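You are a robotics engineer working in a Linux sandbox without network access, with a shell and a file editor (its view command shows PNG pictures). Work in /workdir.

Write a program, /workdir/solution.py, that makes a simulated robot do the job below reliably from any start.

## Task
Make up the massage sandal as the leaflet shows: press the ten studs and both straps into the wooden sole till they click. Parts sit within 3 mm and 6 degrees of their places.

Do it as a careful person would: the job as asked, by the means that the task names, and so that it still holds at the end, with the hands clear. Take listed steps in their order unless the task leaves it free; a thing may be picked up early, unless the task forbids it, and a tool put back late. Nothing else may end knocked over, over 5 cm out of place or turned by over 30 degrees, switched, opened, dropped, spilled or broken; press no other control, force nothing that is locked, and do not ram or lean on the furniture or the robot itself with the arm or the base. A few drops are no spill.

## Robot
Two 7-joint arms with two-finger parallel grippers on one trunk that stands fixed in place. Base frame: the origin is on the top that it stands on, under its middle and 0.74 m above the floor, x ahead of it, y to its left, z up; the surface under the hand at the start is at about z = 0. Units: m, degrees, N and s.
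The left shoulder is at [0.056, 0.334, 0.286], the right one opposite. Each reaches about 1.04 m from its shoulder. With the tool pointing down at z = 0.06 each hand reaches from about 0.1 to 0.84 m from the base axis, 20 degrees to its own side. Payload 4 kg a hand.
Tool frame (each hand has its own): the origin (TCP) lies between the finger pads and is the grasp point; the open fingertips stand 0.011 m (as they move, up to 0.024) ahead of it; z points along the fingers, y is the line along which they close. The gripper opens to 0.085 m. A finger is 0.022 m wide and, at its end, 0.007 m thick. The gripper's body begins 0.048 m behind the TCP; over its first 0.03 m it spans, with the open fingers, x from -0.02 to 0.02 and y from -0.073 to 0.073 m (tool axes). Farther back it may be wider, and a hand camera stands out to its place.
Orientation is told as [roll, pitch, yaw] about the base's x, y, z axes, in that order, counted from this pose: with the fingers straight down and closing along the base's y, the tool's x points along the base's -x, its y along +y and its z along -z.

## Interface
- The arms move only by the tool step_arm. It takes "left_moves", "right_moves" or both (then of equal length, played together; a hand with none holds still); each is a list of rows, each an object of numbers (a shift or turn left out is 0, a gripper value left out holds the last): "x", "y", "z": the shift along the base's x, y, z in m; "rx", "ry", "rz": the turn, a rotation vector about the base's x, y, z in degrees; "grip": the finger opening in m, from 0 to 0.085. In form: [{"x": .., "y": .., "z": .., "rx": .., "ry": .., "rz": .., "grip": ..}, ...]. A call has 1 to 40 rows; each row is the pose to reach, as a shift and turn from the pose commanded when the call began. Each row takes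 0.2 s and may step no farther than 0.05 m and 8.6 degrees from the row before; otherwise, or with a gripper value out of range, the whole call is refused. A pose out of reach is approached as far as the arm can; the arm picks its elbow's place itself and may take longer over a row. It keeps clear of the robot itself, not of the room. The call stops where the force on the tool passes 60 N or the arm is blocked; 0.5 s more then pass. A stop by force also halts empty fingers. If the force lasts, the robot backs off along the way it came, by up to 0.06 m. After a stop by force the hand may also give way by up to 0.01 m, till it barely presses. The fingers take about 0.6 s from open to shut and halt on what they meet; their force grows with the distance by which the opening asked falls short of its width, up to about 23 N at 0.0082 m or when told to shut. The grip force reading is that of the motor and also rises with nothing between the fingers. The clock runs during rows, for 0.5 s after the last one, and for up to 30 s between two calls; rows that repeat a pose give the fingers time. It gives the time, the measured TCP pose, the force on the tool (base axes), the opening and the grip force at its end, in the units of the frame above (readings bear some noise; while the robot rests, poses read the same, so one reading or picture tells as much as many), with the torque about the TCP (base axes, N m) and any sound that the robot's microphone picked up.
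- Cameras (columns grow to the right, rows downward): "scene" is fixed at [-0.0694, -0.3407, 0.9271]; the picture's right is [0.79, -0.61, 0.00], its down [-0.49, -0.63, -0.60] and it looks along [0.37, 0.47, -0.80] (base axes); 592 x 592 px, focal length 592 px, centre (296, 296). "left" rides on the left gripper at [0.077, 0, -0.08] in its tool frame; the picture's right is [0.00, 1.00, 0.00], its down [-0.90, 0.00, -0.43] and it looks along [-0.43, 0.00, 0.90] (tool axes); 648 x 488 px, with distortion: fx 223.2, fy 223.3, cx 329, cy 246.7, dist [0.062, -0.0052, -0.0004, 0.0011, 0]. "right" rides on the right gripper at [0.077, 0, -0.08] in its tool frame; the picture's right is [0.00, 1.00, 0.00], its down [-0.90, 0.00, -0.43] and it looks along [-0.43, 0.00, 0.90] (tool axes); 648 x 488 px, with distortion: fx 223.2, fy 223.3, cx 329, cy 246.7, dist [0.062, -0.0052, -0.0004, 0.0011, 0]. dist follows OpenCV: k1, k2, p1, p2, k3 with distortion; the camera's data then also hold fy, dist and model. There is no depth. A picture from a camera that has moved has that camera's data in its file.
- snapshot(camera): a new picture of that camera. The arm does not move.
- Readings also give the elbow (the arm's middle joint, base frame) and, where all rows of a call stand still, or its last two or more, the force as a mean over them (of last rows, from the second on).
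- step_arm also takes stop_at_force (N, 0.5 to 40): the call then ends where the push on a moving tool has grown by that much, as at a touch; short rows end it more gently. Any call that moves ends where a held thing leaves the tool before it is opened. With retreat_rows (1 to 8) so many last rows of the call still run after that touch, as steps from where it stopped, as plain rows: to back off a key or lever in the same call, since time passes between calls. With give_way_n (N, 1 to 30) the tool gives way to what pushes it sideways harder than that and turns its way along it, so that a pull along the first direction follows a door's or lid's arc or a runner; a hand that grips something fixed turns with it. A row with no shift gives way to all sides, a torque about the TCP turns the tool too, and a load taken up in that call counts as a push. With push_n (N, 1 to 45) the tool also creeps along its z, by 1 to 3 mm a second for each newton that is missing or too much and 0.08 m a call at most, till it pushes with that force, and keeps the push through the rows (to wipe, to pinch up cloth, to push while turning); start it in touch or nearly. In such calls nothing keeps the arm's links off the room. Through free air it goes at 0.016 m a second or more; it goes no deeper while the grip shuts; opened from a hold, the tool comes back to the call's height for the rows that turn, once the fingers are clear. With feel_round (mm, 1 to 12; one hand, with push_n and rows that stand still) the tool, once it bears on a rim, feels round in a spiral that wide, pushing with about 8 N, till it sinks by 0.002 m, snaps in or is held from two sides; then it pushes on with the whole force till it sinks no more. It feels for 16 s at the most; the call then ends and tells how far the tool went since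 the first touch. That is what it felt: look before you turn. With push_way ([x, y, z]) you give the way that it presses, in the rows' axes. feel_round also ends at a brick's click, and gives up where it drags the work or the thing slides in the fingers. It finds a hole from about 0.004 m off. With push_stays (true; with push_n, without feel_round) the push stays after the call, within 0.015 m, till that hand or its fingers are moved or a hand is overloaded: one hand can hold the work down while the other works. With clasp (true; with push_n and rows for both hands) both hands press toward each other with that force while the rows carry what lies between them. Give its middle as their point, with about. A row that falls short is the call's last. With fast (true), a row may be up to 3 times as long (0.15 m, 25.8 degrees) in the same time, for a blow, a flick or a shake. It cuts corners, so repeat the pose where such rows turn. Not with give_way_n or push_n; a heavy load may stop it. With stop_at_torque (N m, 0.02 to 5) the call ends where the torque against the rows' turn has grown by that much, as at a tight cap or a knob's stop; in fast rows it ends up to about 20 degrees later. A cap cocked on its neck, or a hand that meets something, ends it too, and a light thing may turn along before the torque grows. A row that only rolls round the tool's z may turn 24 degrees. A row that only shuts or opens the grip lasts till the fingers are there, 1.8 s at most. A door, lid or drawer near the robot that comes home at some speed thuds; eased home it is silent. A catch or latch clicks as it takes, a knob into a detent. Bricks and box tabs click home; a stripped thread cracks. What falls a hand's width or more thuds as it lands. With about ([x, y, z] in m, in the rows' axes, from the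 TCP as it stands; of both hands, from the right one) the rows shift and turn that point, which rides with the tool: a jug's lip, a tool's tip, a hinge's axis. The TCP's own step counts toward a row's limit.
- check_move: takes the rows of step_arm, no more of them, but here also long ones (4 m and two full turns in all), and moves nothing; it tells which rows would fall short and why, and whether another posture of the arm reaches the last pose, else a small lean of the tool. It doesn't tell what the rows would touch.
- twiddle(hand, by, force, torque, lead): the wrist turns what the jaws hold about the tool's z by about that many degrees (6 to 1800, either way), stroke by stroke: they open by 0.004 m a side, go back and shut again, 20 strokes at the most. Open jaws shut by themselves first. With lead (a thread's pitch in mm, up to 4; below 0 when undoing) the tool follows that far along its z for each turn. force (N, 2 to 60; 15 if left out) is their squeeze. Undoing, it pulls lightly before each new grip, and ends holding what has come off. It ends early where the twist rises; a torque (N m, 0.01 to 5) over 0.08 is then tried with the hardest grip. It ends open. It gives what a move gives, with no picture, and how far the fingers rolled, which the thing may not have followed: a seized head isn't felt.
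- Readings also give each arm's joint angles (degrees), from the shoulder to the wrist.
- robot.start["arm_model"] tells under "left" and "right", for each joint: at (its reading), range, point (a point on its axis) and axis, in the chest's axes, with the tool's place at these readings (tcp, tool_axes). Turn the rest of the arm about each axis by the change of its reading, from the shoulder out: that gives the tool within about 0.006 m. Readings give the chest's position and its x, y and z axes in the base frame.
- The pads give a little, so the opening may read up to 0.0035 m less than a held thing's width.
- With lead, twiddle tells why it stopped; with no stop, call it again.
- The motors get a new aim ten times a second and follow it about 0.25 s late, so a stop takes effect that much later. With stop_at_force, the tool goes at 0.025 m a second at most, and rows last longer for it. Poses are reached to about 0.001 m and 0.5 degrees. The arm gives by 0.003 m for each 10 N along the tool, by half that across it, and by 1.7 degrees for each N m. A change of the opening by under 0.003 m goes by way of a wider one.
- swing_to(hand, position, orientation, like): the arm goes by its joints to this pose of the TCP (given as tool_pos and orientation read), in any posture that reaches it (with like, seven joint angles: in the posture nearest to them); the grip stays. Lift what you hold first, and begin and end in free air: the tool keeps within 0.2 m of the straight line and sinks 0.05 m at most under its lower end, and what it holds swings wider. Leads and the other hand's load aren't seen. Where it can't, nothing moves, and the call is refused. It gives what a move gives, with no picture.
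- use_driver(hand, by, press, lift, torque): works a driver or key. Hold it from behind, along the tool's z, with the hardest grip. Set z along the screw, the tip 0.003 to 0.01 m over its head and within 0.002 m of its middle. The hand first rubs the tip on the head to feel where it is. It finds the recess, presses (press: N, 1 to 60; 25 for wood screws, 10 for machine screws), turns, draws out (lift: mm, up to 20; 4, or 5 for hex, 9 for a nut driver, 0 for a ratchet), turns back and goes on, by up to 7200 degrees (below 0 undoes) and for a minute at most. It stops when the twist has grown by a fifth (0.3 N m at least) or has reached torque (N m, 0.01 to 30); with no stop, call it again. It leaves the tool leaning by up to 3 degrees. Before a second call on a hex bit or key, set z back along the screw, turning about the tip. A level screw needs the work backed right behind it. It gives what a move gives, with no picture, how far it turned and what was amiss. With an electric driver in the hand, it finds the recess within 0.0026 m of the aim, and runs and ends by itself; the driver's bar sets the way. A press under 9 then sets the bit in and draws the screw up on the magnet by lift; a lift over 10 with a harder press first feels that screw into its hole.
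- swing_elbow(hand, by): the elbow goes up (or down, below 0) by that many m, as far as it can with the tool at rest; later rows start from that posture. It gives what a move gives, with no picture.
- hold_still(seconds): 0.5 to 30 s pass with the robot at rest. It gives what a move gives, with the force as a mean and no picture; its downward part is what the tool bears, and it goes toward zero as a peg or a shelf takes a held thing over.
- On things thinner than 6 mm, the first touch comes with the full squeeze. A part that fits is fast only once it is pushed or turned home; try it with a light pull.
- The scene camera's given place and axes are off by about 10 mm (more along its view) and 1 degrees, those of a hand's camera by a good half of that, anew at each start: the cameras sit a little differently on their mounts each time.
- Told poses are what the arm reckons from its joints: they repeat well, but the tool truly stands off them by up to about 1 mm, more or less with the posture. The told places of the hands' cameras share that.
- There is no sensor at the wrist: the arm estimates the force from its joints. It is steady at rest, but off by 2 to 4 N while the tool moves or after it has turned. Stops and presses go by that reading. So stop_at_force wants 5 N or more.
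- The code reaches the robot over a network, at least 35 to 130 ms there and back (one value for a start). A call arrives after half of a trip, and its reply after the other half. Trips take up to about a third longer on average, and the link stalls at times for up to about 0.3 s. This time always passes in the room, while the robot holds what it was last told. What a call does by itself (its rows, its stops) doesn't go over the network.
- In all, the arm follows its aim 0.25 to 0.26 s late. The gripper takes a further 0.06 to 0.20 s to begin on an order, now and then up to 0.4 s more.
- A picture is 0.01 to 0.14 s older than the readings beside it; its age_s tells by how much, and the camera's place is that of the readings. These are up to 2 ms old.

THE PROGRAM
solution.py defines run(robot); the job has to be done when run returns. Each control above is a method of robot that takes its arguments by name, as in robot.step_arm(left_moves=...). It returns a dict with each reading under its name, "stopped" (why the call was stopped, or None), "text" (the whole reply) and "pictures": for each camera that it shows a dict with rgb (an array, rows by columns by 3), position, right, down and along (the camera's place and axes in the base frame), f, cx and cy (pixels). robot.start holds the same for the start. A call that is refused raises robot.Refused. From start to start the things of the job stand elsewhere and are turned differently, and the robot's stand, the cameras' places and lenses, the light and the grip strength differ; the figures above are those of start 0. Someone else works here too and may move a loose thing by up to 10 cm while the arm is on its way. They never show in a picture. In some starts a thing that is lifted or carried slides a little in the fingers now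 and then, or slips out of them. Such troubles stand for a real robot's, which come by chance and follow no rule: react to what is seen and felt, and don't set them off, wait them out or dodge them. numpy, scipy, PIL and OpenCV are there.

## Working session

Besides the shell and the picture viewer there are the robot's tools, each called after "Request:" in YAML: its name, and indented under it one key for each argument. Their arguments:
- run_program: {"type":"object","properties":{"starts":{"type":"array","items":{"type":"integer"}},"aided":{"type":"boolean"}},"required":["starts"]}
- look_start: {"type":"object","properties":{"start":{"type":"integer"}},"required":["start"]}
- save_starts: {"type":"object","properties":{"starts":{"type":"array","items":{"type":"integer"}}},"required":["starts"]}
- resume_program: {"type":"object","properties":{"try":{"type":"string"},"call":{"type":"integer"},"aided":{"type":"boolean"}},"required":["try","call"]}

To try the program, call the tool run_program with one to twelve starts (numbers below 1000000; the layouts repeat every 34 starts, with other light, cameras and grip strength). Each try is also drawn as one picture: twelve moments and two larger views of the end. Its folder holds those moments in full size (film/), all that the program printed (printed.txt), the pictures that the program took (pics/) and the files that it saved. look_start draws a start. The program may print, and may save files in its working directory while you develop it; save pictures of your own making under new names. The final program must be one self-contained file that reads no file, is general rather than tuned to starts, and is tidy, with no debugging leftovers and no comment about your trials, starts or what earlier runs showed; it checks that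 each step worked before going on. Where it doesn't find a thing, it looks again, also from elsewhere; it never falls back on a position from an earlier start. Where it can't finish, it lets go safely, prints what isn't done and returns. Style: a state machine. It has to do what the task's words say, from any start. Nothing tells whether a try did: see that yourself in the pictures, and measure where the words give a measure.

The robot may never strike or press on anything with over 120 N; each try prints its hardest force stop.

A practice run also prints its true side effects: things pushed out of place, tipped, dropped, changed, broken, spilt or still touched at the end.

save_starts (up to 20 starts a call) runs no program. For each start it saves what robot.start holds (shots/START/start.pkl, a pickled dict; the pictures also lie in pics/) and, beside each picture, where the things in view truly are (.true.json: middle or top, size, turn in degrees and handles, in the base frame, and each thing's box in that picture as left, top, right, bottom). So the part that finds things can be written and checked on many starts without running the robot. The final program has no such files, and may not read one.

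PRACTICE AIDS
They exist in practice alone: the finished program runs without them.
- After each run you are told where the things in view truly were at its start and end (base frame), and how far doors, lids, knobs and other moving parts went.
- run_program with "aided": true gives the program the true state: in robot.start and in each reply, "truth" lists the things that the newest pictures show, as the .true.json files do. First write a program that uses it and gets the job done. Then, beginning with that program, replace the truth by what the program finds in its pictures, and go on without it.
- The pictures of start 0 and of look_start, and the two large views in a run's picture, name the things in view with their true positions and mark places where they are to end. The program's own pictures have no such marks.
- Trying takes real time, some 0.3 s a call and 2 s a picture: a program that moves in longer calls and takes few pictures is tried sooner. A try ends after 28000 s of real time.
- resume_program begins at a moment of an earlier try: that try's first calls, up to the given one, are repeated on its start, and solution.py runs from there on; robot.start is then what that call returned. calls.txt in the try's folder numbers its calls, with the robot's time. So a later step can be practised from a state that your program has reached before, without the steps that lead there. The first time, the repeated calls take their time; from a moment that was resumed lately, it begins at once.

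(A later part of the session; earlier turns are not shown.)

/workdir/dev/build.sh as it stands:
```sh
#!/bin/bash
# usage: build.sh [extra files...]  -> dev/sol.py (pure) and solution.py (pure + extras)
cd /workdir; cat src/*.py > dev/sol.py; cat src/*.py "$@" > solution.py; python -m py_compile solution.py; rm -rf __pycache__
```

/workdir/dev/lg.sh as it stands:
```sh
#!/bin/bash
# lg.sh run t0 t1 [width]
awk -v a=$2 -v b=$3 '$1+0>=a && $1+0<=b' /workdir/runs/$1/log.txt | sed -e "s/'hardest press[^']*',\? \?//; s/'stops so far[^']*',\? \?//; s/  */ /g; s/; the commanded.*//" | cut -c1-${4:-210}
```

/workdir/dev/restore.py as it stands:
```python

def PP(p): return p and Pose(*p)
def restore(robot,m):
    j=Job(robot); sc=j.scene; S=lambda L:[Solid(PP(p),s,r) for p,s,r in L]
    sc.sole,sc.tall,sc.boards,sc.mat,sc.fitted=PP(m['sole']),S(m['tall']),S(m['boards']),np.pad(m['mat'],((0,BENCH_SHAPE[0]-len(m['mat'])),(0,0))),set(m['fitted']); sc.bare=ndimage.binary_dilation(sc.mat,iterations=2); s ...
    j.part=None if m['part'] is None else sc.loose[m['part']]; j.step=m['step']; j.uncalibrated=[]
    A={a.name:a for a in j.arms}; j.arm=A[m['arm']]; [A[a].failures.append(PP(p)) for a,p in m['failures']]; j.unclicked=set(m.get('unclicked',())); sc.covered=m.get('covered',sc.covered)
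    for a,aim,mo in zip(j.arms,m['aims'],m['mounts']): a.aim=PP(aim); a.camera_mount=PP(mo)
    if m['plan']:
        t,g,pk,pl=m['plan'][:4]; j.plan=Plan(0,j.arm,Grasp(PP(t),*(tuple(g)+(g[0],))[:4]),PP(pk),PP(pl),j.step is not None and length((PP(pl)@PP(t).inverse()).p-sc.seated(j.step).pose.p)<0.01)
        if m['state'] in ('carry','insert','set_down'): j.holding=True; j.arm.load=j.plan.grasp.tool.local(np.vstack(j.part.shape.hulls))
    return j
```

```bash
cd /workdir; cat src/h_job.py
```

```text
# ------------------------------------------------------------------------------------ the job

MOST_SETBACKS, MOST_INSPECTIONS = 20, 45
TOUCH = 10
PEG_CLEARANCE = 5 * MM
GOOD_LIKENESS = 0.55


class State(Enum):
    GET_READY = auto()
    SURVEY = auto()
    CALIBRATE = auto()
    TAKE_STOCK = auto()
    CHOOSE = auto()
    INSPECT = auto()
    MAKE_PLAN = auto()
    APPROACH = auto()
    PICK = auto()
    CARRY = auto()
    INSERT = auto()
    SET_DOWN = auto()
    PRESS = auto()
    CONFIRM = auto()
    FINAL_CHECK = auto()
    RECOVER = auto()
    FINISH = auto()
    DONE = auto()


class Job:
    """The state machine. Each state is a method that returns the next state; a setback leads to RECOVER."""

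    def __init__(self, robot):
        self.robot = robot
        self.arms = [Arm(robot, "left"), Arm(robot, "right")]
        self.arm, self.scene = self.arms[0], Scene(self.arms)
        self.uncalibrated = list(self.arms)
        self.views = []
        self.step = self.part = self.plan = None
        self.holding = self.in_the_way = self.unsure = False
        self.unclicked = set()
        self.setbacks = self.surveys = self.inspections = 0

    def run(self, state=State.GET_READY):
        while state is not State.DONE:
            try:
                state = getattr(self, state.name.lower())()
            except (Setback, self.robot.Refused) as trouble:
                print(f"{state.name}: {trouble}")
                self.setbacks += 1
                state = State.RECOVER if self.setbacks < MOST_SETBACKS + 3 else State.DONE
        undone = [LEAFLET_STEPS[step][0] for step in self.steps_left()]
        print(f"Not done: these parts are not pressed in: {', '.join(undone)}." if undone else "The sandal is made up.")

    # ---- helpers

    def steps_left(self):
        return [step for step in range(len(LEAFLET_STEPS)) if step not in self.scene.fitted - self.unclicked]

    def planner(self):
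        return Planner(self.scene, self.part)

    def go(self, pose, grip=None):
        parts = self.scene.parts(but=self.part if self.holding else None)
        self.arm.travel(pose, self.scene.obstacles(parts, self.arm), grip)

    def go_to_any(self, poses):
        """Goes to the first of the poses to which there is a free way."""
        for pose in islice(poses, 5):
            with suppress(NoWay):
                return self.go(pose)
        raise NoWay(f"the {self.arm.name} arm found no place to look from")

    def park(self):
        if not self.arm.is_at(self.arm.parking, 10 * MM, 3):
            self.go(self.arm.parking)

    def use(self, arm):
        """Makes this the working arm; the other one waits out of its way."""
        if arm is not self.arm:
            self.park()
            self.arm = arm

    def fail_at(self, pose, reason):
        self.arm.failures.append(pose)
        raise Setback(reason)

    def update_part(self, part):
        self.scene.loose[self.scene.loose.index(self.part)] = part
        self.part = part

    def has_hold(self):
        return max(self.plan.grasp.least_width - 4 * MM, 1.5 * MM) < self.arm.gap < self.plan.grasp.width + 3 * MM

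    def check_hold(self):
        if not self.has_hold():
            self.fail_at(self.plan.pick, f"the {self.part.kind} part is not in the fingers as it should be")

    def let_go(self, gap):
        self.arm.set_grip(min(gap, WIDE_OPEN))
        self.holding, self.arm.load = False, np.zeros((0, 3))

    def come_down_to(self, pose):
        if not self.arm.move(pose, stop_at_force=TOUCH):
            self.fail_at(pose, "something is in the way above the sole")
        self.arm.settle(pose)
        self.arm.clicked = False

    def leave_to(self, pose):
        self.arm.move(pose, 15 * MM)
        if self.arm.reading["stopped"] or not self.arm.is_at(pose, 15 * MM, 6):
            raise Setback(f"the hand did not come away freely: {self.arm.reading['stopped'] or 'it fell short'}")

    def close_views(self, count):
        """Looks at the part from several sides, with the nearer arm as far as that can."""
        views = []
        for arm in sorted(self.arms, key=lambda arm: length(self.part.middle - arm.shoulder) - 0.06 * (arm is self.arm)):
            obstacles = self.scene.obstacles(self.scene.parts(but=self.part), arm)
            with suppress(NoWay):
                while len(views) < count:
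                    self.use(arm)
                    self.go_to_any(viewpoints(arm, self.part, obstacles, views))
                    views.append(arm.look())
        return views

    def patches(self, views):
        return self.scene.patches(views, self.part.kind, self.part.middle, self.scene.parts(but=self.part))

    def overviews(self):
        """Poses from which the working arm sees the whole sole."""
        middle, obstacles = self.scene.sole.p, self.scene.obstacles(self.scene.parts(), self.arm)
        for (yaw, pitch, z) in SOLE_STOPS:
            turn = turn_z(heading(middle - self.arm.shoulder) + self.arm.side * yaw) @ turn_y(pitch) @ FINGERS_DOWN
            for rise in (0, 0.04, 0.08, 0.14):
                pose = Pose(middle + UP * (z + rise), turn)
                if self.arm.strain(pose) < FAILURE_STRAIN and obstacles.gaps(*self.arm.balls(pose, self.arm.gap)).min() > 0.02:
                    yield pose
                    break

    def locate_sole(self):
        """Finds the sole from where the hand is, or else from higher up. Steps whose holes are empty count as undone."""
        for pose in chain([None], self.overviews()):
            if pose:
                self.go(pose)
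            sighting = sight_sole(self.arm.look(), self.scene.sole)
            if sighting:
                self.scene.sole = sighting.sole
                undone = self.scene.fitted & set(HOLE_STEPS[sighting.holes[~sighting.filled]])
                if undone:
                    self.scene.fitted -= undone
                    raise Setback("a hole that should be filled is empty")
                return sighting.view
        raise Setback("the sole is not where it was")

    def come_over_seat(self):
        """Brings the hand over the step's seat, following the sole if that has been moved."""
        place = self.plan.place
        for _ in range(3):
            place = place or self.planner().best_seating(self.arm, self.plan.grasp, self.step)[1]
            if place is None:
                break
            self.go(above(place))
            on_sole = self.scene.sole.inverse() @ place
            view = self.locate_sole()
            self.plan = self.plan._replace(place=self.scene.sole @ on_sole)
            if length(self.plan.place.p - place.p) < 6 * MM and length(place.turn_to(self.plan.place)) < 4:
                if not self.arm.is_at(above(place), 5 * MM, 3):
                    self.go(above(place))
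                return view
            place = None
        raise Setback("the hand cannot get over the part's place")

    def push_down(self, force, **options):
        """Presses straight down, then takes the push off. Tells where the tool has come to."""
        self.arm.follow([self.arm.aim] * 3, push_n=force, push_way=[0, 0, -1], **options)
        reached = self.arm.pose
        self.arm.follow([reached])
        return reached.p

    # ---- states

    def get_ready(self):
        for arm in self.arms:
            arm.move(Pose((*arm.aim.p[:2], HIGH + 0.03), arm.aim.R))
        for arm in self.arms:
            arm.swing_to(arm.parking)
            if not arm.is_at(arm.parking, 10 * MM, 3):
                raise Setback(f"the {arm.name} arm did not reach its parking place")
        return State.SURVEY

    def survey(self):
        """Pictures of the whole bench; each later round is taken from somewhat other places."""
        aside = np.sin(2.0 * self.surveys)
        self.surveys += 1
        self.views, self.unsure = [], False
        for arm in sorted(self.arms, key=lambda arm: arm is not self.arm):
            self.use(arm)
            for x, y, yaw in SURVEY_STOPS[arm.name]:
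                pose = pointing_down((x + 0.025 * aside, y - 0.025 * aside, HIGH), yaw + 20 * aside)
                if arm.strain(pose) < FAILURE_STRAIN:
                    with suppress(NoWay):
                        self.go(pose, WIDE_OPEN if arm.aim.p[2] > 0.2 else None)
                        self.views.append(arm.look())
        return State.CALIBRATE if self.uncalibrated else State.TAKE_STOCK

    def calibrate(self):
        self.scene.map_large_things(self.views)
        self.scene.tall.append(UNSEEN_PARTS)
        for arm in sorted(self.uncalibrated, key=lambda arm: arm is not self.arm):
            self.use(arm)
            for _ in range(3):
                sightings = []
                for pose in self.overviews():
                    self.go(pose)
                    sightings += filter(None, [sight_sole(arm.look())])
                self.scene.sole = sightings[-1].sole if sightings else self.scene.sole
                if len(sightings) >= 3 and calibrate_camera(arm, sightings):
                    self.uncalibrated.remove(arm)
                    self.views.append(sightings[0].view)
                    break
            else:
                raise Setback(f"the {arm.name} camera could not be calibrated on the sole")
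        return State.TAKE_STOCK

    def take_stock(self):
        """Maps the bench anew. A part that is not seen anywhere now is taken to be hidden where it was last seen."""
        scene = self.scene
        scene.map_large_things(self.views)
        remembered, scene.loose = scene.loose, []
        for part in scene.find_parts(self.views):
            step = scene.step_of(part)
            if step is None:
                scene.loose.append(part)
            elif step not in scene.fitted:
                scene.fitted.add(step)
                self.unclicked.add(step)
        for part in remembered:
            distances = [length(other.middle - part.middle) for other in scene.parts() if other.kind == part.kind]
            if len(distances) < PART_COUNTS[part.kind] and min(distances, default=1) > 12 * MM:
                scene.loose.append(part)
        return State.CHOOSE

    def choose(self):
        if not self.steps_left():
            return State.FINAL_CHECK
        self.step, self.in_the_way = self.steps_left()[0], False
        if self.step in self.scene.fitted:
            return State.PRESS
        kind = LEAFLET_STEPS[self.step][0]

        def bother(part):
            troubles = sum(length(pose.p - part.middle) < 50 * MM for arm in self.arms for pose in arm.failures)
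            on_sole = Obstacles(placed(SOLE_SOLIDS, self.scene.sole)).distance([part.middle * [1, 1, 0.5]])[0] < 0
            return troubles - 3 * on_sole + length(part.middle - self.arm.shoulder)

        self.part = min((part for part in self.scene.loose if part.kind == kind), key=bother, default=None)
        if self.part is None:
            raise Setback(f"no loose {kind} part is in sight")
        return State.INSPECT

    def inspect(self):
        self.inspections += 1
        if self.inspections > MOST_INSPECTIONS:
            return State.FINISH
        plain = self.part.shape.is_stud and self.part.tilt < 1
        patches = self.patches(self.close_views(2 if plain else 3))
        part = fit_part(self.part.kind, self.part.middle, patches) if len(patches) > 1 else None
        if part is None or likeness(part, patches) < GOOD_LIKENESS:
            self.scene.loose.remove(self.part)
            self.fail_at(Pose(self.part.middle), f"the {self.part.kind} part is not where it was seen")
        self.update_part(part)
        return State.MAKE_PLAN

    def make_plan(self):
        """Plans the part's move. Where there is none, the nearest other part is moved out of the way first."""
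        self.plan = self.planner().plan(None if self.in_the_way else self.step, self.arm)
        if self.plan:
            return State.APPROACH
        others = {other: Obstacles(other.solids).distance(self.part.outline).min()
                  for other in self.scene.loose if other is not self.part}
        if self.in_the_way or min(others.values(), default=np.inf) > 0.08:
            self.fail_at(Pose(self.part.middle), f"no grasp reaches the {self.part.kind} part")
        self.part, self.in_the_way = min(others, key=others.get), True
        return State.INSPECT

    def approach(self):
        """Comes up to the part and sees that it is still there. For a stud, that picture also corrects the aim."""
        self.use(self.plan.arm)
        self.go(behind(self.plan.pick), self.plan.grasp.opening)
        view = self.arm.look()
        patches = [patch for patch in self.patches([view]) if patch.draw(self.part).mean() > 0.03]
        if patches and self.scene.in_plain_sight(view, self.part.outline, self.scene.parts(but=self.part)).mean() > 0.5:
            seen = refine_part(self.part, patches, SHIFTING)
            shift = seen.middle - self.part.middle
            if likeness(seen, patches) < GOOD_LIKENESS or length(shift) > (5 if seen.shape.is_stud else 8) * MM:
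                self.fail_at(self.plan.pick, f"the {self.part.kind} part is no longer where it was")
            if seen.shape.is_stud:
                self.update_part(seen)
                self.plan = self.plan._replace(pick=self.plan.pick.shifted(shift))
        return State.PICK

    def pick(self):
        arm, grasp = self.arm, self.plan.grasp
        if not arm.move(self.plan.pick, stop_at_force=TOUCH):
            self.fail_at(self.plan.pick, f"the fingers met something on their way to the {self.part.kind} part")
        arm.settle(self.plan.pick)
        arm.set_grip(0)
        self.check_hold()
        self.holding, arm.load = True, grasp.tool.local(np.vstack(self.part.shape.hulls))
        self.leave_to(above(arm.aim))
        self.check_hold()
        return State.CARRY if self.plan.inserts else State.SET_DOWN

    def carry(self):
        self.come_over_seat()
        self.check_hold()
        return State.INSERT

    def insert(self):
        arm, place = self.arm, self.plan.place
        self.come_down_to(place.shifted(UP * (PEG_LENGTH + PEG_CLEARANCE)))
        short = self.push_down(15, feel_round=4) - place.p
        if short[2] < 0.6 * PEG_LENGTH and not arm.clicked:
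            self.push_down(25)
        elif not arm.clicked:
            self.fail_at(place, f"the {self.part.kind} part did not go into its place")
        self.let_go(arm.gap + RELEASE_SLACK)
        self.scene.loose.remove(self.part)
        self.scene.fitted.add(self.step)
        self.unclicked.add(self.step)
        self.leave_to(behind(arm.aim))
        if arm.clicked:
            self.unclicked.remove(self.step)
        return State.CONFIRM

    def set_down(self):
        arm, place = self.arm, self.plan.place
        self.go(above(place))
        self.check_hold()
        if arm.move(place.shifted(UP * 3 * MM), stop_at_force=TOUCH):
            arm.touch_down(9 * MM)
        arm.follow([arm.pose])
        self.let_go(arm.gap + SET_DOWN_SLACK)
        self.update_part(Part(self.part.kind, arm.pose @ self.plan.grasp.tool.inverse()))
        self.leave_to(behind(arm.aim))
        return State.SURVEY if self.unsure else State.CHOOSE

    def press(self):
        """Presses a part that stands in its holes, but wasn't heard to click, with the shut fingers."""
        self.scene.fitted.remove(self.step)
        self.part = self.scene.seated(self.step)
        self.plan = self.planner().plan_press(self.step, self.arm)
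        if self.plan is None:
            raise Setback(f"no hand reaches the {self.part.kind} part to press it")
        self.use(self.plan.arm)
        self.arm.set_grip(0)
        self.come_over_seat()
        self.come_down_to(self.plan.place.shifted(UP * (PEG_LENGTH + PEG_CLEARANCE)))
        self.arm.move(self.plan.place, 2 * MM, stop_at_force=TOUCH)
        short = self.push_down(22) - self.plan.place.p
        self.leave_to(behind(self.arm.aim))
        if not self.arm.clicked and abs(short[2]) > 2 * MM:
            self.fail_at(self.plan.place, f"the {self.part.kind} part could not be pressed home")
        self.scene.fitted.add(self.step)
        self.unclicked.remove(self.step)
        return State.CONFIRM

    def confirm(self):
        self.locate_sole()
        return State.CHOOSE

    def final_check(self):
        for pose in islice(self.overviews(), 2):
            self.go(pose, WIDE_OPEN)
            self.locate_sole()
        return State.FINISH

    def recover(self):
        """Gets the hand free and empty, so that the bench can be looked over anew."""
        arm, self.unsure = self.arm, True
        arm.follow([arm.pose])
        if self.holding and self.has_hold() and self.setbacks < MOST_SETBACKS + 2:
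            arm.failures.append(self.plan.pick)
            if arm.pose.apply(arm.load)[:, 2].min() < SOLE_TOP + PEG_LENGTH:
                self.leave_to(above(arm.aim))
            places = (self.planner().best_stopover(arm, self.plan.grasp, rest)[1] for rest in self.part.shape.rests)
            self.plan = self.plan._replace(place=next(filter(None, places), self.plan.pick))
            return State.SET_DOWN
        if self.holding:
            self.scene.loose.remove(self.part)
        self.let_go(arm.gap + RELEASE_SLACK * (arm.read("grip_force") > 5))
        if arm.pose.p[2] < 0.1:
            arm.move(behind(arm.aim), stop_at_force=TOUCH)
        if self.setbacks >= MOST_SETBACKS:
            return State.FINISH
        return State.SURVEY if self.surveys else State.GET_READY

    def finish(self):
        self.park()
        return State.DONE


def run(robot):
    Job(robot).run()
```

```bash
cd /workdir; grep -h "seated TRUE" runs/022_start53/log.txt | head -20; ls runs/022_start53; dev/lg.sh 022_start53 530 560 500; cat dev/logger.py
```

```text
 182.2    seated TRUE d [-0.0, -0.4, -0.0] 174.0 0
 222.4    seated TRUE d [0.1, 0.5, -0.0] 60.0 0
 261.3    seated TRUE d [-0.6, 0.2, -0.0] -73.0 0
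 306.6    seated TRUE d [0.4, 0.3, -0.5] -34.0 0
 356.5    seated TRUE d [0.2, 0.0, -0.5] -168.0 0
 389.1    seated TRUE d [-0.3, -0.1, -0.5] -94.0 0
 430.5    seated TRUE d [0.5, 0.3, -0.5] 48.0 0
 473.1    seated TRUE d [-0.3, -0.1, 0.3] -7.0 0
 511.4    seated TRUE d [-2.7, 4.7, 5.2] -53.0 26
 522.6    seated TRUE d [-1.6, 1.4, 3.3] -59.0 1
 551.8    seated TRUE d [-0.8, -0.5, 0.3] -124.0 0
1176.7    seated TRUE d [-0.0, -0.3, 0.5] -92.0 0
1217.2    seated TRUE d [-0.5, -0.3, -0.3] -93.0 0
calls.txt
film
film.png
log.pkl
log.txt
pics
printed.txt
solution.py
 533.7 #239 l 6 [421.7, 149.6, 86.2] err [-0.7, 0.1, -0.4] 0.2 F [-0.9, -0.5, 0.7] gap 26.7 j3 23 
 533.7 pic 70 left approach 
 533.7 likeness 0.91 1 
 533.7 part yellow [422.5, 150.4, 13.8] tilt 0 az 0 yaw 1 floor 0.0 TRUE d [-0.5, -0.4, 0.3] -150.0 0
 533.7 == pick m83 9
 536.9 #241 l 4 [422.5, 150.4, 36.2] err [-0.6, 0.4, -0.8] 0.2 F [0.3, 0.2, -0.9] gap 26.7 j3 19 stop_a=10 
 537.9 #242 l 2 [422.5, 150.4, 36.2] err [0.1, -0.4, 0.5] 0.2 F [1.3, 0.1, -0.5] gap 26.7 j3 19 
 539.1 #243 l 1 [422.5, 150.4, 36.2] err [0.0, -0.4, 0.4] 0.4 F [1.0, -0.4, -0.9] gap 13.9 j3 19 
 540.7 #244 l 5 [422.5, 150.4, 86.2] err [-0.1, -0.5, 0.6] 0.4 F [1.9, 1.3, -0.5] gap 13.9 j3 23 
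 540.7 == carry m84 9
 542.9 #245 l 8 [344.6, 64.8, 104.2] err [0.0, -0.5, 0.4] 0.2 F [0.6, 0.4, 0.3] gap 13.9 j3 33 
 542.9 pic 71 left carry 
 542.9 sole 71 ([330.6, 171.8], -93.0, 12, 7) TRUE d [-1.6, 0.2, 0.0] -92.0 0
 542.9 held, in tool axes [-0.6, 0.2, 0.1] (-124.0, 0) yaw -168
 542.9 == insert m85 9
 545.5 #247 l 3 [345.7, 64.7, 69.2] err [-0.2, -0.1, 0.4] 0.1 F [0.5, 0.5, -0.1] gap 13.9 j3 29 stop_a=10 
 547.9 #248 l 3 [345.7, 64.7, 69.2] err [0.0, -0.0, -14.8] 0.3 F [-0.5, -0.9, 0.4] gap 13.9 j3 28 push_n=15 feel_r=4 ['the left tool went since the first touch: [-0.0001, 0.0002, -0.0007]', 'heard: snap', 'stopped in row 3 (left hand): it sank and bears again, or is held from two sides
 548.7 #249 l 1 [345.7, 64.7, 54.4] err [0.0, 0.0, 0.0] 0.0 F [-0.6, -0.9, -0.3] gap 13.9 j3 28 
 550.2 #250 l 1 [345.7, 64.7, 54.4] err [0.0, 0.1, 0.0] 0.0 F [-0.3, -0.8, -1.0] gap 22.4 j3 28 
 551.8 #251 l 5 [345.9, 64.6, 104.4] err [0.1, -0.3, 0.0] 0.1 F [-0.1, -1.1, -0.3] gap 22.4 j3 32 
 551.8 == confirm m86 9
 551.8 pic 72 left confirm 
 551.8 sole 72 ([330.6, 171.5], -93.0, 12, 9) TRUE d [-1.6, 0.5, 0.0] -92.0 0
 551.8 seated TRUE d [-0.8, -0.5, 0.3] -124.0 0
 551.8 == choose m87 9
 551.8 == inspect m88 10
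 557.2 #253 l 22 [189.8, 729.4, 320.0] err [-0.1, -0.5, 0.2] 0.5 F [0.1, -0.2, -0.1] gap 22.4 j3 42 
 557.2 route r [189.8, -729.4, 320.0] -> [475.3, -121.7, 100.4] [[475.0, -122.0, 230.0]] cpu 0.1


# ==== dev logging
import pickle, traceback
LOG=open('log.txt','w'); PICS=[]; TAG=['']; TRUTH=[]; CLOCK=[0]; JOB=[]; MOMENTS=[]
def log(*a): _print('%6.1f'%CLOCK[0],*a,file=LOG,flush=True)
_print=print
def print(*a): log('!!!',*a); _print('%d'%CLOCK[0],*[str(x)[:110] for x in a])
def r1(x): return np.round(np.asarray(x,float),1).tolist()
def pp(p): return p and (p.p,p.R)
def ss(S): return [(pp(s.pose),2*s.half,s.radius) for s in S]
def pdesc(p): return p and '%s %s tilt %.0f az %.0f yaw %.0f floor %.1f'%(p.kind,r1(p.middle*1000),p.tilt,heading(p.pose.R[:,2]),heading(p.pose.R[:,0]),p.floor*1000)
def tnear(kind,p):
    c=[o for o in (PICS[-1].get('truth') or []) if o['name'].startswith(kind)]
    if c: o=min(c,key=lambda o:length(o['centre']-p)); return 'TRUE d',r1((o['centre']-p)*1000),o['yaw'],o['tilt']
    return ()
class Spy:
    def __init__(s,r):
        s._r=r; s.start=r.start; s.Refused=r.Refused; s.n=0
        PICS.append(dict(tag='start',read={k:x for k,x in r.start.items() if k!='pictures'}))
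    def __getattr__(s,name):
        def f(**k):
            s.n+=1
            try: r=getattr(s._r,name)(**k)
            except s.Refused as e: log('REFUSED',name,str(e)[:200]); s.n-=1; raise
            CLOCK[0]=r.get('clock',CLOCK[0])
            if name=='snapshot':
                PICS.append(dict(tag=TAG[0],call=s.n,cam=k['camera'],pic=dict(r['pictures'][k['camera']],rgb=None),truth=r.get('truth')))
            return r
        return f
_follow,_look=Arm.follow,Arm.look
def follow(s,poses,grip=None,**k):
    _follow(s,poses,grip,**k); l=s.reading
    ex=[x[:110] for x in l['text'].split('\n') if not x.startswith(('left_','right_','chest','clock')) and 'joints allow' not in x]
    log('  #%d'%s.robot.n,s.name[0],len(poses),r1(poses[-1].p*1000),'err',r1((s.pose.p-poses[-1].p)*1000),r1(length(poses[-1].turn_to(s.pose))),'F',r1(s.read('force')),'gap',r1(s.gap*1000),'j3',round(s.read('joint angles')[2]),' '.join('%s=%s'%(a[:6],b) for a,b in k.items() if a!='push_way'),ex or '')
def look(s):
    v=_look(s); PICS[-1]['read']={k:x for k,x in s.reading.items() if k not in ('pictures','truth')}; PICS[-1]['mount']=pp(s.camera_mount); v.index=len(PICS)-1
    log('  pic',v.index,s.name,TAG[0],[x for x in s.reading['text'].split('\n') if 'heard' in x] or ''); return v
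Arm.follow,Arm.look=follow,look
def _state(name):
    f=getattr(Job,name)
    def g(s):
        if CLOCK[0]>LIMIT[0]: _print('DEV CUTOFF'); return State.DONE
        TAG[0]=name; sc=s.scene; t=time.process_time()
        MOMENTS.append(dict(state=name,pic=len(PICS),call=s.robot.n,step=s.step,sole=pp(sc.sole),tall=ss(sc.tall),boards=ss(sc.boards),mat=getattr(sc,'mat',None),loose=[(p.kind,pp(p.pose)) for p in sc.loose],fitted=set(sc.fitted),
            part=sc.loose.index(s.part) if s.part in sc.loose else None,arm=s.arm.name,aims=[pp(a.aim) for a in s.arms],mounts=[pp(a.camera_mount) for a in s.arms],views=[v.index for v in s.views],failures=[(a.name,pp(p)) for a in s.arms for p in a.failures],unclicked=set(s.unclicked),covered=sc.covered,
            plan=s.plan and (pp(s.plan.grasp.tool),s.plan.grasp[1:],pp(s.plan.pick),pp(s.plan.place))))
        if name=='recover': dump()
        log('==',name,'m%d'%(len(MOMENTS)-1),s.step); r=f(s)
        if name=='take_stock':
            for p in sc.loose: log('   found',pdesc(p))
            log('   boards',[r1(b.pose.p*1000) for b in sc.boards],'tall',[(r1(b.pose.p*1000),r1(b.half*2000)) for b in sc.tall[9:]],'cpu %.1f'%(time.process_time()-t))
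        if name in ('inspect','approach'): log('   part',pdesc(s.part),*tnear(s.part.kind,s.part.middle))
        if name=='make_plan' and s.plan: pl=s.plan; log('   plan %s c%.1f w%d/%d a%.0f lean %.0f>%.0f %s'%(pl.arm.name,pl.cost,pl.grasp.width*1000,pl.grasp.opening*1000,lean_of(pl.grasp.tool),lean_of(pl.pick),lean_of(pl.place),'IN' if pl.inserts else r1(pl.place.p*1000)),'cpu %.1f'%(time.process_time()-t))
        if name=='carry': h=Part(s.part.kind,s.arm.pose@s.plan.grasp.tool.inverse()); T=tnear(h.kind,h.middle); T and log('   held, in tool axes',r1(np.array(T[1])@s.arm.pose.R),T[2:],'yaw %.0f'%heading(h.pose.R[:,0]))
        if name=='confirm': h=sc.seated(s.step); log('   seated',*tnear(h.kind,h.middle))
        return r
    setattr(Job,name,g)
for _s in State:
    if _s is not State.DONE: _state(_s.name.lower())
_sight,_like,_cal=sight_sole,likeness,calibrate_camera
def sight_sole(v,e=None):
    r=_sight(v,e); log('   sole',v.index,r and (r1(r.sole.p[:2]*1000),r1(heading(r.sole.R[:,0])),len(r.holes),int(r.filled.sum())),*(tnear('wooden',r.sole.p+[0,0,0.014]) if r else ())); return r
def likeness(p,P):
    r=_like(p,P)
    if TAG[0]!='take_stock': log('   likeness %.2f'%r,len(P),pdesc(p) if r<0.7 else '')
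    return r
def calibrate_camera(a,S):
    r=_cal(a,S); log('   calibrated',a.name,r,r1(a.camera_mount.p*1000)); return r
LIMIT=[1800]
def main(robot): Job(robot).run()
def run(robot):
    try: main(Spy(robot))
    except Exception: log(traceback.format_exc()); _print(traceback.format_exc()[-500:])
    finally: dump(); import resource; _print('rss %d MB cpu %d'%(resource.getrusage(0).ru_maxrss/1024,time.process_time()))
def dump(): pickle.dump((PICS[:1]+[dict(e,pic=dict(e['pic'],rgb=None)) for e in PICS[1:]],MOMENTS),open('log.pkl','wb'))
_route=Arm.route
def route(s,g,o,gap):
    t=time.process_time(); r=_route(s,g,o,gap); t=time.process_time()-t
    if r is None or len(r)>2 or t>1: log('   route',s.name[0],r1(s.aim.p*1000),'->',r1(g.p*1000),'NONE' if r is None else [np.round(s.chain(q)[2].p*1000).tolist() for q in r[1:-1]],'cpu %.1f'%t)
    return r
Arm.route=route
_re=Arm.raise_elbow
def re_(s):
    n=s.robot.n; _re(s)
    if s.robot.n>n: log('  #%d'%s.robot.n,'elbow raised',r1((s.read('elbow')-s.chain(s.joints_for(s.pose))[0])*1000),s.reading['stopped'])
Arm.raise_elbow=re_
```

```bash
cd /workdir; grep -c "push_n=25" runs/02[012]*/log.txt; grep -h "push_n=2[25]" runs/0[12]*/log.txt | cut -c1-260 | head -40; cat dev/res.py
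```

```text
runs/020_start10/log.txt:0
runs/020_start15/log.txt:0
runs/020_start29/log.txt:0
runs/020_start3/log.txt:0
runs/020_start31/log.txt:0
runs/020_start4/log.txt:0
runs/021_start46/log.txt:0
runs/021_start47/log.txt:0
runs/021_start50/log.txt:0
runs/021_start51/log.txt:0
runs/021_start52/log.txt:0
runs/021_start62/log.txt:0
runs/021_start67/log.txt:0
runs/022_start35/log.txt:0
runs/022_start39/log.txt:0
runs/022_start41/log.txt:0
runs/022_start42/log.txt:0
runs/022_start43/log.txt:0
runs/022_start48/log.txt:0
runs/022_start53/log.txt:1
runs/022_start54/log.txt:0
runs/022_start85/log.txt:0
 171.3   #60 l 3 [265.8, 232.2, 54.1] err [-0.4, 0.2, -0.2] 0.2 F [-0.4, 2.1, 25.7] gap 19.5 j3 21 push_n=25 
 709.8   #362 r 3 [313.1, 219.1, 54.5] err [0.0, 0.1, -0.1] 0.1 F [-2.1, -7.7, 22.9] gap 13.9 j3 -58 push_n=25 ['stops so far: 1']
 846.9   #396 l 3 [313.4, 220.5, 69.5] err [0.4, -0.0, -0.3] 0.2 F [-4.3, 1.0, 22.9] gap 0.0 j3 8 push_n=22 ['stops so far: 1']
 161.2   #58 l 3 [304.5, 280.9, 53.5] err [0.2, -0.1, -0.2] 0.6 F [-1.5, -1.3, 25.7] gap 19.8 j3 -6 push_n=25 
 175.8   #69 l 3 [299.2, 282.5, 66.0] err [1.3, -0.3, -0.7] 0.4 F [-4.0, 0.8, 22.5] gap 0.0 j3 -6 push_n=22 ['heard: snap']
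 645.0   #261 l 3 [261.2, 129.7, 69.5] err [0.1, -0.2, -0.4] 0.2 F [-2.2, 1.3, 22.0] gap 0.0 j3 -6 push_n=22 ['heard: snap']
 978.5   #439 r 3 [278.5, 214.5, 69.5] err [-0.2, 0.8, -0.2] 0.4 F [-1.7, -7.6, 21.2] gap 0.0 j3 -27 push_n=22 
 507.4   #221 l 3 [328.4, 158.6, 51.9] err [0.0, -0.1, -0.1] 0.0 F [-6.4, 2.9, 26.8] gap 0.0 j3 6 push_n=25 
 520.3   #231 l 3 [324.9, 172.8, 71.2] err [0.7, -0.8, -1.2] 0.1 F [-0.5, 0.7, 20.4] gap 0.0 j3 6 push_n=22 
# usage: res.py rundir moment [extra.py] [simseconds]
import sys,pickle,base64,zlib,os
P,M=pickle.load(open('/workdir/runs/'+sys.argv[1]+'/log.pkl','rb')); m=M[int(sys.argv[2])]
st={k:v for k,v in P[0]['read'].items() if k!='truth'}
s='\nimport base64,zlib\nST0,MOM=pickle.loads(zlib.decompress(base64.b64decode(%r)))\n'%base64.b64encode(zlib.compress(pickle.dumps((st,m))))
s+='''
def go_on(j): j.run(State[MOM['state'].upper()])
def main(robot):
    robot.start={**ST0,**robot.start}; PICS[0]['read']={k:x for k,x in robot.start.items() if k!='pictures'}; robot.n=MOM['call']; CLOCK[0]=robot.start.get('clock',0); LIMIT[0]=CLOCK[0]+%s
    go_on(restore(robot,MOM))
'''%([a for a in sys.argv[3:] if a.isdigit()]+['300'])[0]
open('/tmp/res_part.py','w').write(s)
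os.system('/workdir/dev/build.sh dev/logger.py dev/restore.py /tmp/res_part.py '+' '.join(a for a in sys.argv[3:] if not a.isdigit())); print(m['state'],'call',m['call'])
```

```bash
cd /workdir; grep -l "push_n=2[25]" runs/0*/log.txt; for f in $(grep -l "push_n=2[25]" runs/0[12]*/log.txt); do echo "--- $f"; grep -B4 -A6 "push_n=2[25]" $f | cut -c1-250; done | head -150
```

```text
runs/013_start11/log.txt
runs/013_start15/log.txt
runs/013_start29/log.txt
runs/016_start11/log.txt
runs/016_start24/log.txt
runs/022_start53/log.txt
--- runs/013_start11/log.txt
 160.4   #56 l 3 [267.0, 235.7, 69.8] err [-1.0, -0.0, -0.4] 0.3 F [0.4, -0.3, 0.8] gap 19.5 j3 23 stop_a=10 
 161.5   #57 l 2 [267.0, 235.7, 69.8] err [0.3, -0.0, -0.5] 0.3 F [-0.4, -0.3, -1.0] gap 19.5 j3 23  
 169.3   #58 l 3 [267.0, 235.7, 69.8] err [-1.2, -3.5, -15.7] 0.6 F [2.8, -0.2, -1.8] gap 19.5 j3 21 push_n=15 feel_r=4 ['the left tool went since the first touch: [-0.0015, -0.0036, -0.0007]', 'stopped in row 3 (left hand): it sank and bears again, 
 170.1   #59 l 1 [265.8, 232.2, 54.1] err [-0.4, 0.2, 0.0] 0.1 F [2.0, 0.3, -2.0] gap 19.5 j3 21  
 171.3   #60 l 3 [265.8, 232.2, 54.1] err [-0.4, 0.2, -0.2] 0.2 F [-0.4, 2.1, 25.7] gap 19.5 j3 21 push_n=25 
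 172.2   #61 l 1 [265.4, 232.4, 53.9] err [0.1, 0.0, 0.2] 0.3 F [0.5, 0.8, 1.8] gap 19.5 j3 20  
 173.6   #62 l 1 [265.4, 232.4, 53.9] err [0.1, 0.0, 0.2] 0.2 F [1.7, 0.6, -2.0] gap 27.7 j3 20  
 175.3   #63 l 5 [277.9, 232.5, 102.3] err [1.1, 0.6, -1.0] 0.2 F [1.3, -0.6, -2.5] gap 27.7 j3 25  
 175.3 == confirm m11 0
 175.3   pic 23 left confirm 
 175.3    sole 23 ([266.2, 125.4], -90.7, 13, 1) TRUE d [0.8, 0.6, 0.0] -90.0 0
--- runs/013_start15/log.txt
 702.4 == insert m100 7
 705.0   #359 r 3 [313.0, 220.0, 69.9] err [0.2, -0.2, 0.1] 0.4 F [0.0, 1.2, 0.4] gap 13.9 j3 -59 stop_a=10 ['stops so far: 1']
 707.8   #360 r 3 [313.0, 220.0, 69.9] err [0.1, -0.9, -15.4] 0.4 F [0.6, 0.8, 1.9] gap 13.9 j3 -58 push_n=15 feel_r=4 ['the right tool went since the first touch: [0.0, -0.0005, -0.0008]', 'stops so far: 1', 'stopped in row 3 (right hand): it sank a
 708.6   #361 r 1 [313.1, 219.1, 54.5] err [0.0, 0.0, 0.0] 0.0 F [1.1, 0.6, 1.2] gap 13.9 j3 -58  ['stops so far: 1']
 709.8   #362 r 3 [313.1, 219.1, 54.5] err [0.0, 0.1, -0.1] 0.1 F [-2.1, -7.7, 22.9] gap 13.9 j3 -58 push_n=25 ['stops so far: 1']
 710.6   #363 r 1 [313.1, 219.2, 54.4] err [0.0, 0.0, 0.0] 0.0 F [-0.4, -3.8, 13.4] gap 13.9 j3 -58  ['stops so far: 1']
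 712.0   #364 r 1 [313.1, 219.2, 54.4] err [-0.4, -0.1, 0.0] 0.1 F [1.0, 1.1, 0.3] gap 21.6 j3 -57  ['stops so far: 1']
 713.6   #365 r 5 [316.7, 231.6, 102.7] err [-0.4, -0.4, -8.2] 0.0 F [0.7, 0.9, -0.8] gap 21.6 j3 -57  ['stops so far: 1']
 713.6 !!! INSERT: the hand did not come away freely: None
 713.6 == recover m101 7
 714.3   #366 r 1 [316.3, 231.2, 94.5] err [-0.1, 0.0, -0.2] 0.1 F [0.6, 0.9, -0.6] gap 21.6 j3 -57  ['stops so far: 1']
--
 789.4   pic 106 left press 
 789.4    sole 106 ([318.1, 180.1], -90.8, 13, 7) TRUE d [-0.1, -0.1, 0.0] -90.0 0
 821.8   #394 l 3 [313.4, 220.5, 84.5] err [-0.1, 0.4, -0.1] 0.3 F [1.5, 0.4, 1.1] gap 0.0 j3 10 stop_a=10 ['stops so far: 1']
 841.3   #395 l 9 [313.4, 220.5, 69.5] err [0.5, -0.0, 0.2] 0.1 F [-1.1, 0.5, 2.6] gap 0.0 j3 8 stop_a=10 ['heard: snap', 'stops so far: 1']
 846.9   #396 l 3 [313.4, 220.5, 69.5] err [0.4, -0.0, -0.3] 0.2 F [-4.3, 1.0, 22.9] gap 0.0 j3 8 push_n=22 ['stops so far: 1']
 851.6   #397 l 1 [313.8, 220.5, 69.2] err [0.0, -0.2, 0.3] 0.1 F [-0.4, 1.2, 6.7] gap 0.0 j3 8  ['stops so far: 1']
 876.0   #398 l 5 [313.9, 220.6, 119.2] err [-1.1, 0.4, -1.4] 0.1 F [-0.3, 0.1, -2.1] gap 0.0 j3 10  ['stops so far: 1']
 876.0 == confirm m106 7
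 876.0   pic 107 left confirm 
 876.0    sole 107 ([317.8, 179.7], -90.7, 13, 7) TRUE d [0.2, 0.3, 0.0] -90.0 0
 876.0    seated TRUE d [-0.1, -0.2, 0.3] -173.0 0
--- runs/013_start29/log.txt
 151.5 == insert m10 0
 154.0   #55 l 3 [306.7, 280.6, 69.4] err [-0.6, -0.4, 0.1] 0.3 F [0.5, -0.2, 0.4] gap 19.8 j3 -7 stop_a=10 
 159.3   #56 l 3 [306.7, 280.6, 69.4] err [-2.2, 0.3, -15.9] 0.7 F [-1.8, -2.0, 1.3] gap 19.8 j3 -6 push_n=15 feel_r=4 ['the left tool went since the first touch: [-0.002, 0.0009, -0.0099]', 'stopped in row 3 (left hand): it sank and bears again, or 
 160.1   #57 l 1 [304.5, 280.9, 53.5] err [0.0, 0.0, 0.0] 0.1 F [-2.0, -2.1, 1.0] gap 19.8 j3 -6  
 161.2   #58 l 3 [304.5, 280.9, 53.5] err [0.2, -0.1, -0.2] 0.6 F [-1.5, -1.3, 25.7] gap 19.8 j3 -6 push_n=25 
 162.0   #59 l 1 [304.7, 280.8, 53.3] err [0.0, 0.0, 0.1] 0.1 F [-3.5, -0.6, 10.2] gap 19.8 j3 -6  
 163.8   #60 l 1 [304.7, 280.8, 53.3] err [0.5, 0.1, 0.1] 0.2 F [-0.5, -1.7, -0.2] gap 27.7 j3 -6  
 165.4   #61 l 5 [336.6, 272.3, 90.9] err [1.8, -0.2, -3.1] 0.7 F [-0.3, -1.3, -1.2] gap 27.7 j3 -6  
 165.4 == confirm m11 0
 165.4   pic 23 left confirm 
 165.4    sole 23 ([301.0, 176.2], -90.0, 8, 1) TRUE d [0.0, 0.8, 0.0] -89.0 0
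--
 168.7    sole 24 ([301.2, 176.2], -89.8, 13, 1) TRUE d [-0.2, 0.8, 0.0] -89.0 0
 171.2   #66 l 3 [299.2, 282.5, 81.0] err [-1.2, -0.2, 0.1] 0.5 F [-0.4, -0.3, 0.7] gap 0.0 j3 -8 stop_a=10 
 172.2   #67 l 2 [299.2, 282.5, 81.0] err [0.6, 0.2, 0.2] 0.3 F [-0.8, -0.3, 0.4] gap 0.0 j3 -7  
 174.6   #68 l 9 [299.2, 282.5, 66.0] err [0.5, -0.1, 0.3] 0.3 F [-0.1, -0.2, 0.0] gap 0.0 j3 -6 stop_a=10 
 175.8   #69 l 3 [299.2, 282.5, 66.0] err [1.3, -0.3, -0.7] 0.4 F [-4.0, 0.8, 22.5] gap 0.0 j3 -6 push_n=22 ['heard: snap']
 176.6   #70 l 1 [300.5, 282.2, 65.3] err [-0.4, 0.1, 0.3] 0.1 F [1.1, -1.0, 3.2] gap 0.0 j3 -6  
 178.1   #71 l 5 [300.1, 282.2, 115.3] err [-1.2, 0.6, -0.6] 0.1 F [-0.1, -0.9, -0.2] gap 0.0 j3 -9  
 178.1 == confirm m14 0
 178.1   pic 25 left confirm 
 178.1    sole 25 ([301.1, 176.2], -89.8, 12, 1) TRUE d [-0.1, 0.8, 0.0] -89.0 0
 178.1    seated TRUE d [-0.1, 0.5, -0.0] 174.0 0
--- runs/016_start11/log.txt
 638.7   pic 78 left press 
 638.7    sole 78 ([266.2, 129.2], -90.4, 10, 5) TRUE d [-0.2, -0.2, 0.0] -90.0 0
 641.3   #259 l 3 [261.2, 129.7, 84.5] err [-0.2, -0.0, 0.5] 0.3 F [-0.7, 0.8, 0.7] gap 0.0 j3 -7 stop_a=10 
 643.8   #260 l 9 [261.2, 129.7, 69.5] err [-0.2, -0.1, 0.9] 0.1 F [-0.1, -1.1, 1.9] gap 0.0 j3 -6 stop_a=10 
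 645.0   #261 l 3 [261.2, 129.7, 69.5] err [0.1, -0.2, -0.4] 0.2 F [-2.2, 1.3, 22.0] gap 0.0 j3 -6 push_n=22 ['heard: snap']
 645.8   #262 l 1 [261.3, 129.5, 69.1] err [0.0, 0.1, 0.3] 0.1 F [-0.3, -2.2, 6.8] gap 0.0 j3 -6  
 647.4   #263 l 5 [261.2, 129.5, 119.1] err [-0.5, 0.4, -1.8] 0.1 F [1.5, -0.9, -1.9] gap 0.0 j3 -8  
 647.4 == confirm m79 8
 647.4   pic 79 left confirm 
 647.4    sole 79 ([266.0, 129.1], -90.4, 10, 5) TRUE d [-0.0, -0.1, 0.0] -90.0 0
 647.4    seated TRUE d [-0.0, -0.6, 0.3] 33.0 0
--- runs/016_start24/log.txt
 972.2   pic 119 right press 
 972.2    sole 119 ([290.3, 175.6], -80.4, 14, 8) TRUE d [-1.3, 1.4, 0.0] -80.0 0
 974.9   #437 r 3 [278.5, 214.5, 84.5] err [-0.1, 0.2, -0.5] 0.4 F [-0.1, 0.3, 1.3] gap 0.0 j3 -27 stop_a=10 
 977.3   #438 r 9 [278.5, 214.5, 69.5] err [-0.2, 0.5, 0.2] 0.4 F [0.9, 0.3, 2.0] gap 0.0 j3 -27 stop_a=10 
 978.5   #439 r 3 [278.5, 214.5, 69.5] err [-0.2, 0.8, -0.2] 0.4 F [-1.7, -7.6, 21.2] gap 0.0 j3 -27 push_n=22 
 979.3   #440 r 1 [278.3, 215.3, 69.3] err [-0.1, -0.1, 0.1] 0.2 F [0.0, -2.1, 11.5] gap 0.0 j3 -27  
 980.9   #441 r 5 [278.4, 215.1, 119.3] err [-1.2, -1.4, -6.2] 0.1 F [0.6, 1.7, -2.0] gap 0.0 j3 -28  
 980.9 == confirm m113 7
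 980.9   pic 120 right confirm 
 980.9    sole 120 ([290.5, 175.5], -80.4, 14, 8) TRUE d [-1.5, 1.5, 0.0] -80.0 0
 980.9    seated TRUE d [-1.7, 0.6, 0.3] 173.0 0
--- runs/022_start53/log.txt
 495.9   #217 l 3 [324.7, 172.2, 69.2] err [0.6, 0.2, 0.6] 0.1 F [-1.9, 0.9, -0.1] gap 0.0 j3 7 stop_a=10 
 496.7   #218 l 2 [324.7, 172.2, 69.2] err [0.5, 0.3, 0.5] 0.1 F [-1.7, 0.7, -0.1] gap 0.0 j3 7  ['stopped in row 1 (left hand): the held thing left the tool; the commanded pose is now the measured one']
 505.4   #219 l 3 [325.2, 172.5, 69.7] err [3.2, -13.9, -17.8] 0.4 F [-2.1, -0.1, 1.2] gap 0.0 j3 6 push_n=15 feel_r=4 ['the left tool went since the first touch: [0.0015, -0.0126, -0.0129]', 'stopped in row 3 (left hand): it sank and bears again, or
 506.2   #220 l 1 [328.4, 158.6, 51.9] err [0.0, -0.1, 0.0] 0.0 F [-2.2, -0.2, 0.6] gap 0.0 j3 6  
 507.4   #221 l 3 [328.4, 158.6, 51.9] err [0.0, -0.1, -0.1] 0.0 F [-6.4, 2.9, 26.8] gap 0.0 j3 6 push_n=25 
 508.1   #222 l 1 [328.4, 158.5, 51.8] err [-0.1, 0.0, 0.0] 0.1 F [-2.7, -0.8, 5.3] gap 0.0 j3 6  
 509.8   #223 l 1 [328.4, 158.5, 51.8] err [-0.2, 0.1, 0.4] 0.1 F [-2.4, 0.0, 0.8] gap 7.9 j3 6  
 511.4   #224 l 5 [328.5, 158.3, 101.8] err [-1.3, 0.9, -2.0] 0.0 F [-1.2, 0.4, -0.6] gap 7.9 j3 8  
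 511.4 == confirm m75 8
 511.4   pic 65 left confirm 
 511.4    sole 65 ([329.7, 171.6], -93.0, 10, 5) TRUE d [-0.7, 0.4, 0.0] -92.0 0
--
 514.2   pic 66 left press 
 514.2    sole 66 ([329.7, 171.8], -93.1, 10, 5) TRUE d [-0.7, 0.2, 0.0] -92.0 0
 516.7   #229 l 3 [324.7, 172.5, 84.5] err [0.2, 0.5, -0.1] 0.2 F [0.0, 1.6, 0.2] gap 0.0 j3 6 stop_a=10 
 519.1   #230 l 9 [324.7, 172.5, 69.5] err [0.2, 0.3, 1.7] 0.2 F [-1.0, 0.8, 6.4] gap 0.0 j3 6 stop_a=10 
 520.3   #231 l 3 [324.9, 172.8, 71.2] err [0.7, -0.8, -1.2] 0.1 F [-0.5, 0.7, 20.4] gap 0.0 j3 6 push_n=22 
 521.1   #232 l 1 [325.6, 172.0, 70.0] err [0.9, -0.5, 0.4] 0.2 F [0.2, -1.1, 11.7] gap 0.0 j3 6  
 522.6   #233 l 5 [325.6, 171.8, 120.0] err [-0.2, 0.4, -3.0] 0.2 F [-0.3, -1.2, -0.1] gap 0.0 j3 7  
 522.6 == confirm m78 8
 522.6   pic 67 left confirm 
 522.6    sole 67 ([329.5, 171.8], -93.0, 11, 6) TRUE d [-0.5, 0.2, 0.0] -92.0 0
 522.6    seated TRUE d [-1.6, 1.4, 3.3] -59.0 1
```

```bash
cd /workdir; grep -h -o "heard[^']*" runs/*/log.txt | sort | uniq -c; grep -B3 -A3 "heard: pop\|snap, pop\|pop" runs/*/log.txt | cut -c1-300 | head -40
```

```text
    459 heard: snap
```

```bash
cd /workdir; dev/lg.sh 013_start11 168 200 330 | grep -v pic; echo; grep -n "heard\|!!!\|== insert\|== press" runs/016_start24/log.txt | cut -c1-220
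```

```text
 169.3 #58 l 3 [267.0, 235.7, 69.8] err [-1.2, -3.5, -15.7] 0.6 F [2.8, -0.2, -1.8] gap 19.5 j3 21 push_n=15 feel_r=4 ['the left tool went since the first touch: [-0.0015, -0.0036, -0.0007]', 'stopped in row 3 (left hand): it sank and bears again, or is held from two sides
 170.1 #59 l 1 [265.8, 232.2, 54.1] err [-0.4, 0.2, 0.0] 0.1 F [2.0, 0.3, -2.0] gap 19.5 j3 21 
 171.3 #60 l 3 [265.8, 232.2, 54.1] err [-0.4, 0.2, -0.2] 0.2 F [-0.4, 2.1, 25.7] gap 19.5 j3 21 push_n=25 
 172.2 #61 l 1 [265.4, 232.4, 53.9] err [0.1, 0.0, 0.2] 0.3 F [0.5, 0.8, 1.8] gap 19.5 j3 20 
 173.6 #62 l 1 [265.4, 232.4, 53.9] err [0.1, 0.0, 0.2] 0.2 F [1.7, 0.6, -2.0] gap 27.7 j3 20 
 175.3 #63 l 5 [277.9, 232.5, 102.3] err [1.1, 0.6, -1.0] 0.2 F [1.3, -0.6, -2.5] gap 27.7 j3 25 
 175.3 == confirm m11 0
 175.3 sole 23 ([266.2, 125.4], -90.7, 13, 1) TRUE d [0.8, 0.6, 0.0] -90.0 0
 175.3 seated TRUE d [0.2, 0.2, -0.0] 52.0 0
 175.3 == choose m12 0
 175.3 == press m13 0
 176.9 #65 l 1 [277.9, 232.5, 102.3] err [1.0, 0.6, -1.2] 0.2 F [1.0, -1.1, -1.8] gap 0.0 j3 25 
 176.9 !!! PRESS: the hand cannot get over the part's place
 176.9 == recover m14 0
 177.8 #66 l 1 [278.9, 233.1, 101.1] err [0.0, 0.0, 0.0] 0.0 F [1.2, -1.0, -1.6] gap 0.0 j3 25 
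 178.8 #67 l 1 [278.9, 233.1, 101.1] err [0.1, 0.0, 0.0] 0.0 F [0.9, -1.2, -1.4] gap 7.9 j3 25 
 182.4 #68 l 14 [214.9, 598.7, 320.0] err [-0.3, -0.4, 0.5] 0.1 F [2.1, -2.0, -2.9] gap 7.9 j3 42 
 182.4 == survey m15 0
 187.2 #69 l 21 [192.7, 577.3, 320.0] err [-0.5, -0.4, 0.6] 0.1 F [3.3, -0.7, -1.7] gap 85.1 j3 33 
 191.3 #71 l 15 [442.7, 477.3, 320.0] err [0.6, -0.8, -0.4] 0.4 F [0.9, -0.8, -2.0] gap 85.1 j3 17 
 196.3 #73 l 20 [222.7, 67.3, 320.0] err [0.1, -0.3, 0.3] 0.2 F [3.2, 0.9, -2.8] gap 85.1 j3 -10 

108: 172.4 == insert m10 0
110: 178.0   #64 l 3 [270.2, 281.6, 71.0] err [0.3, -0.3, -14.4] 0.4 F [-0.3, -1.0, 1.9] gap 20.0 j3 30 push_n=15 feel_r=4 ['the left tool went since the first touch: [-0.0002, 0.0001, -0.0007]', 'heard: snap', 'stopped 
144: 202.6 == insert m18 1
146: 208.7   #82 l 3 [274.1, 136.3, 69.1] err [-0.7, 0.3, -14.6] 0.2 F [-0.3, -0.7, 2.7] gap 19.5 j3 3 push_n=15 feel_r=4 ['the left tool went since the first touch: [0.0, -0.0001, -0.0007]', 'heard: snap', 'stopped in r
188: 267.3 == insert m26 2
190: 272.6   #105 l 3 [315.7, 143.4, 69.1] err [0.4, 0.0, -14.8] 0.4 F [-0.4, 1.5, 0.1] gap 20.0 j3 -18 push_n=15 feel_r=4 ['the left tool went since the first touch: [-0.0002, 0.0002, -0.0007]', 'heard: snap', 'stopped 
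223: 303.5 == insert m34 3
225: 309.3   #123 l 3 [299.0, 245.8, 70.3] err [0.4, 0.1, -15.6] 0.4 F [-1.1, -0.2, 0.7] gap 16.1 j3 -6 push_n=15 feel_r=4 ['the left tool went since the first touch: [0.0003, -0.0001, -0.0009]', 'heard: snap', 'stopped 
260: 342.1 == insert m42 4
262: 347.7   #141 l 3 [259.4, 245.0, 71.1] err [-0.2, -0.2, -15.3] 0.2 F [-0.6, 0.4, 3.6] gap 15.6 j3 -26 push_n=15 feel_r=4 ['the left tool went since the first touch: [-0.0001, -0.0001, -0.0008]', 'heard: snap', 'stopp
289: 379.6 !!! APPROACH: the blue part is no longer where it was
351: 475.7 !!! CARRY: the left arm did not get through: stopped in row 12 (left hand): the held thing left the tool; the commanded pose is now the measured one
599: 804.1 == insert m90 5
601: 809.4   #361 l 3 [302.3, 109.1, 69.2] err [0.1, 0.4, -15.3] 0.2 F [0.9, -1.0, 3.2] gap 16.1 j3 25 push_n=15 feel_r=4 ['the left tool went since the first touch: [-0.0002, 0.0, -0.0008]', 'heard: snap', 'stopped in r
638: 843.5 == insert m98 6
640: 848.7   #381 l 3 [292.9, 74.1, 69.2] err [0.0, 0.3, -14.8] 0.4 F [0.5, -0.5, 1.6] gap 16.1 j3 -10 push_n=15 feel_r=4 ['the left tool went since the first touch: [-0.0004, 0.0001, -0.0008]', 'heard: snap', 'stopped i
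674: 877.4 == insert m106 7
677: 884.1   #400 l 3 [277.6, 210.4, 71.2] err [0.4, 0.6, -15.4] 0.3 F [-0.9, 2.4, 4.0] gap 14.0 j3 -46 push_n=15 feel_r=4 ['the left tool went since the first touch: [-0.0001, 0.0, -0.0008]', 'heard: snap', 'stopped in 
684: 888.0 !!! CONFIRM: a hole that should be filled is empty
725: 950.7 == press m112 7
766:1006.6 == insert m120 8
768:1011.9   #457 r 3 [285.2, 174.8, 69.2] err [-0.5, -0.2, -14.9] 0.3 F [-1.3, 2.2, 1.3] gap 14.0 j3 5 push_n=15 feel_r=4 ['the right tool went since the first touch: [0.0, 0.0001, -0.0008]', 'heard: snap', 'stopped in 
825:1102.4 !!! Not done: these parts are not pressed in: yellow, black, brown.
```

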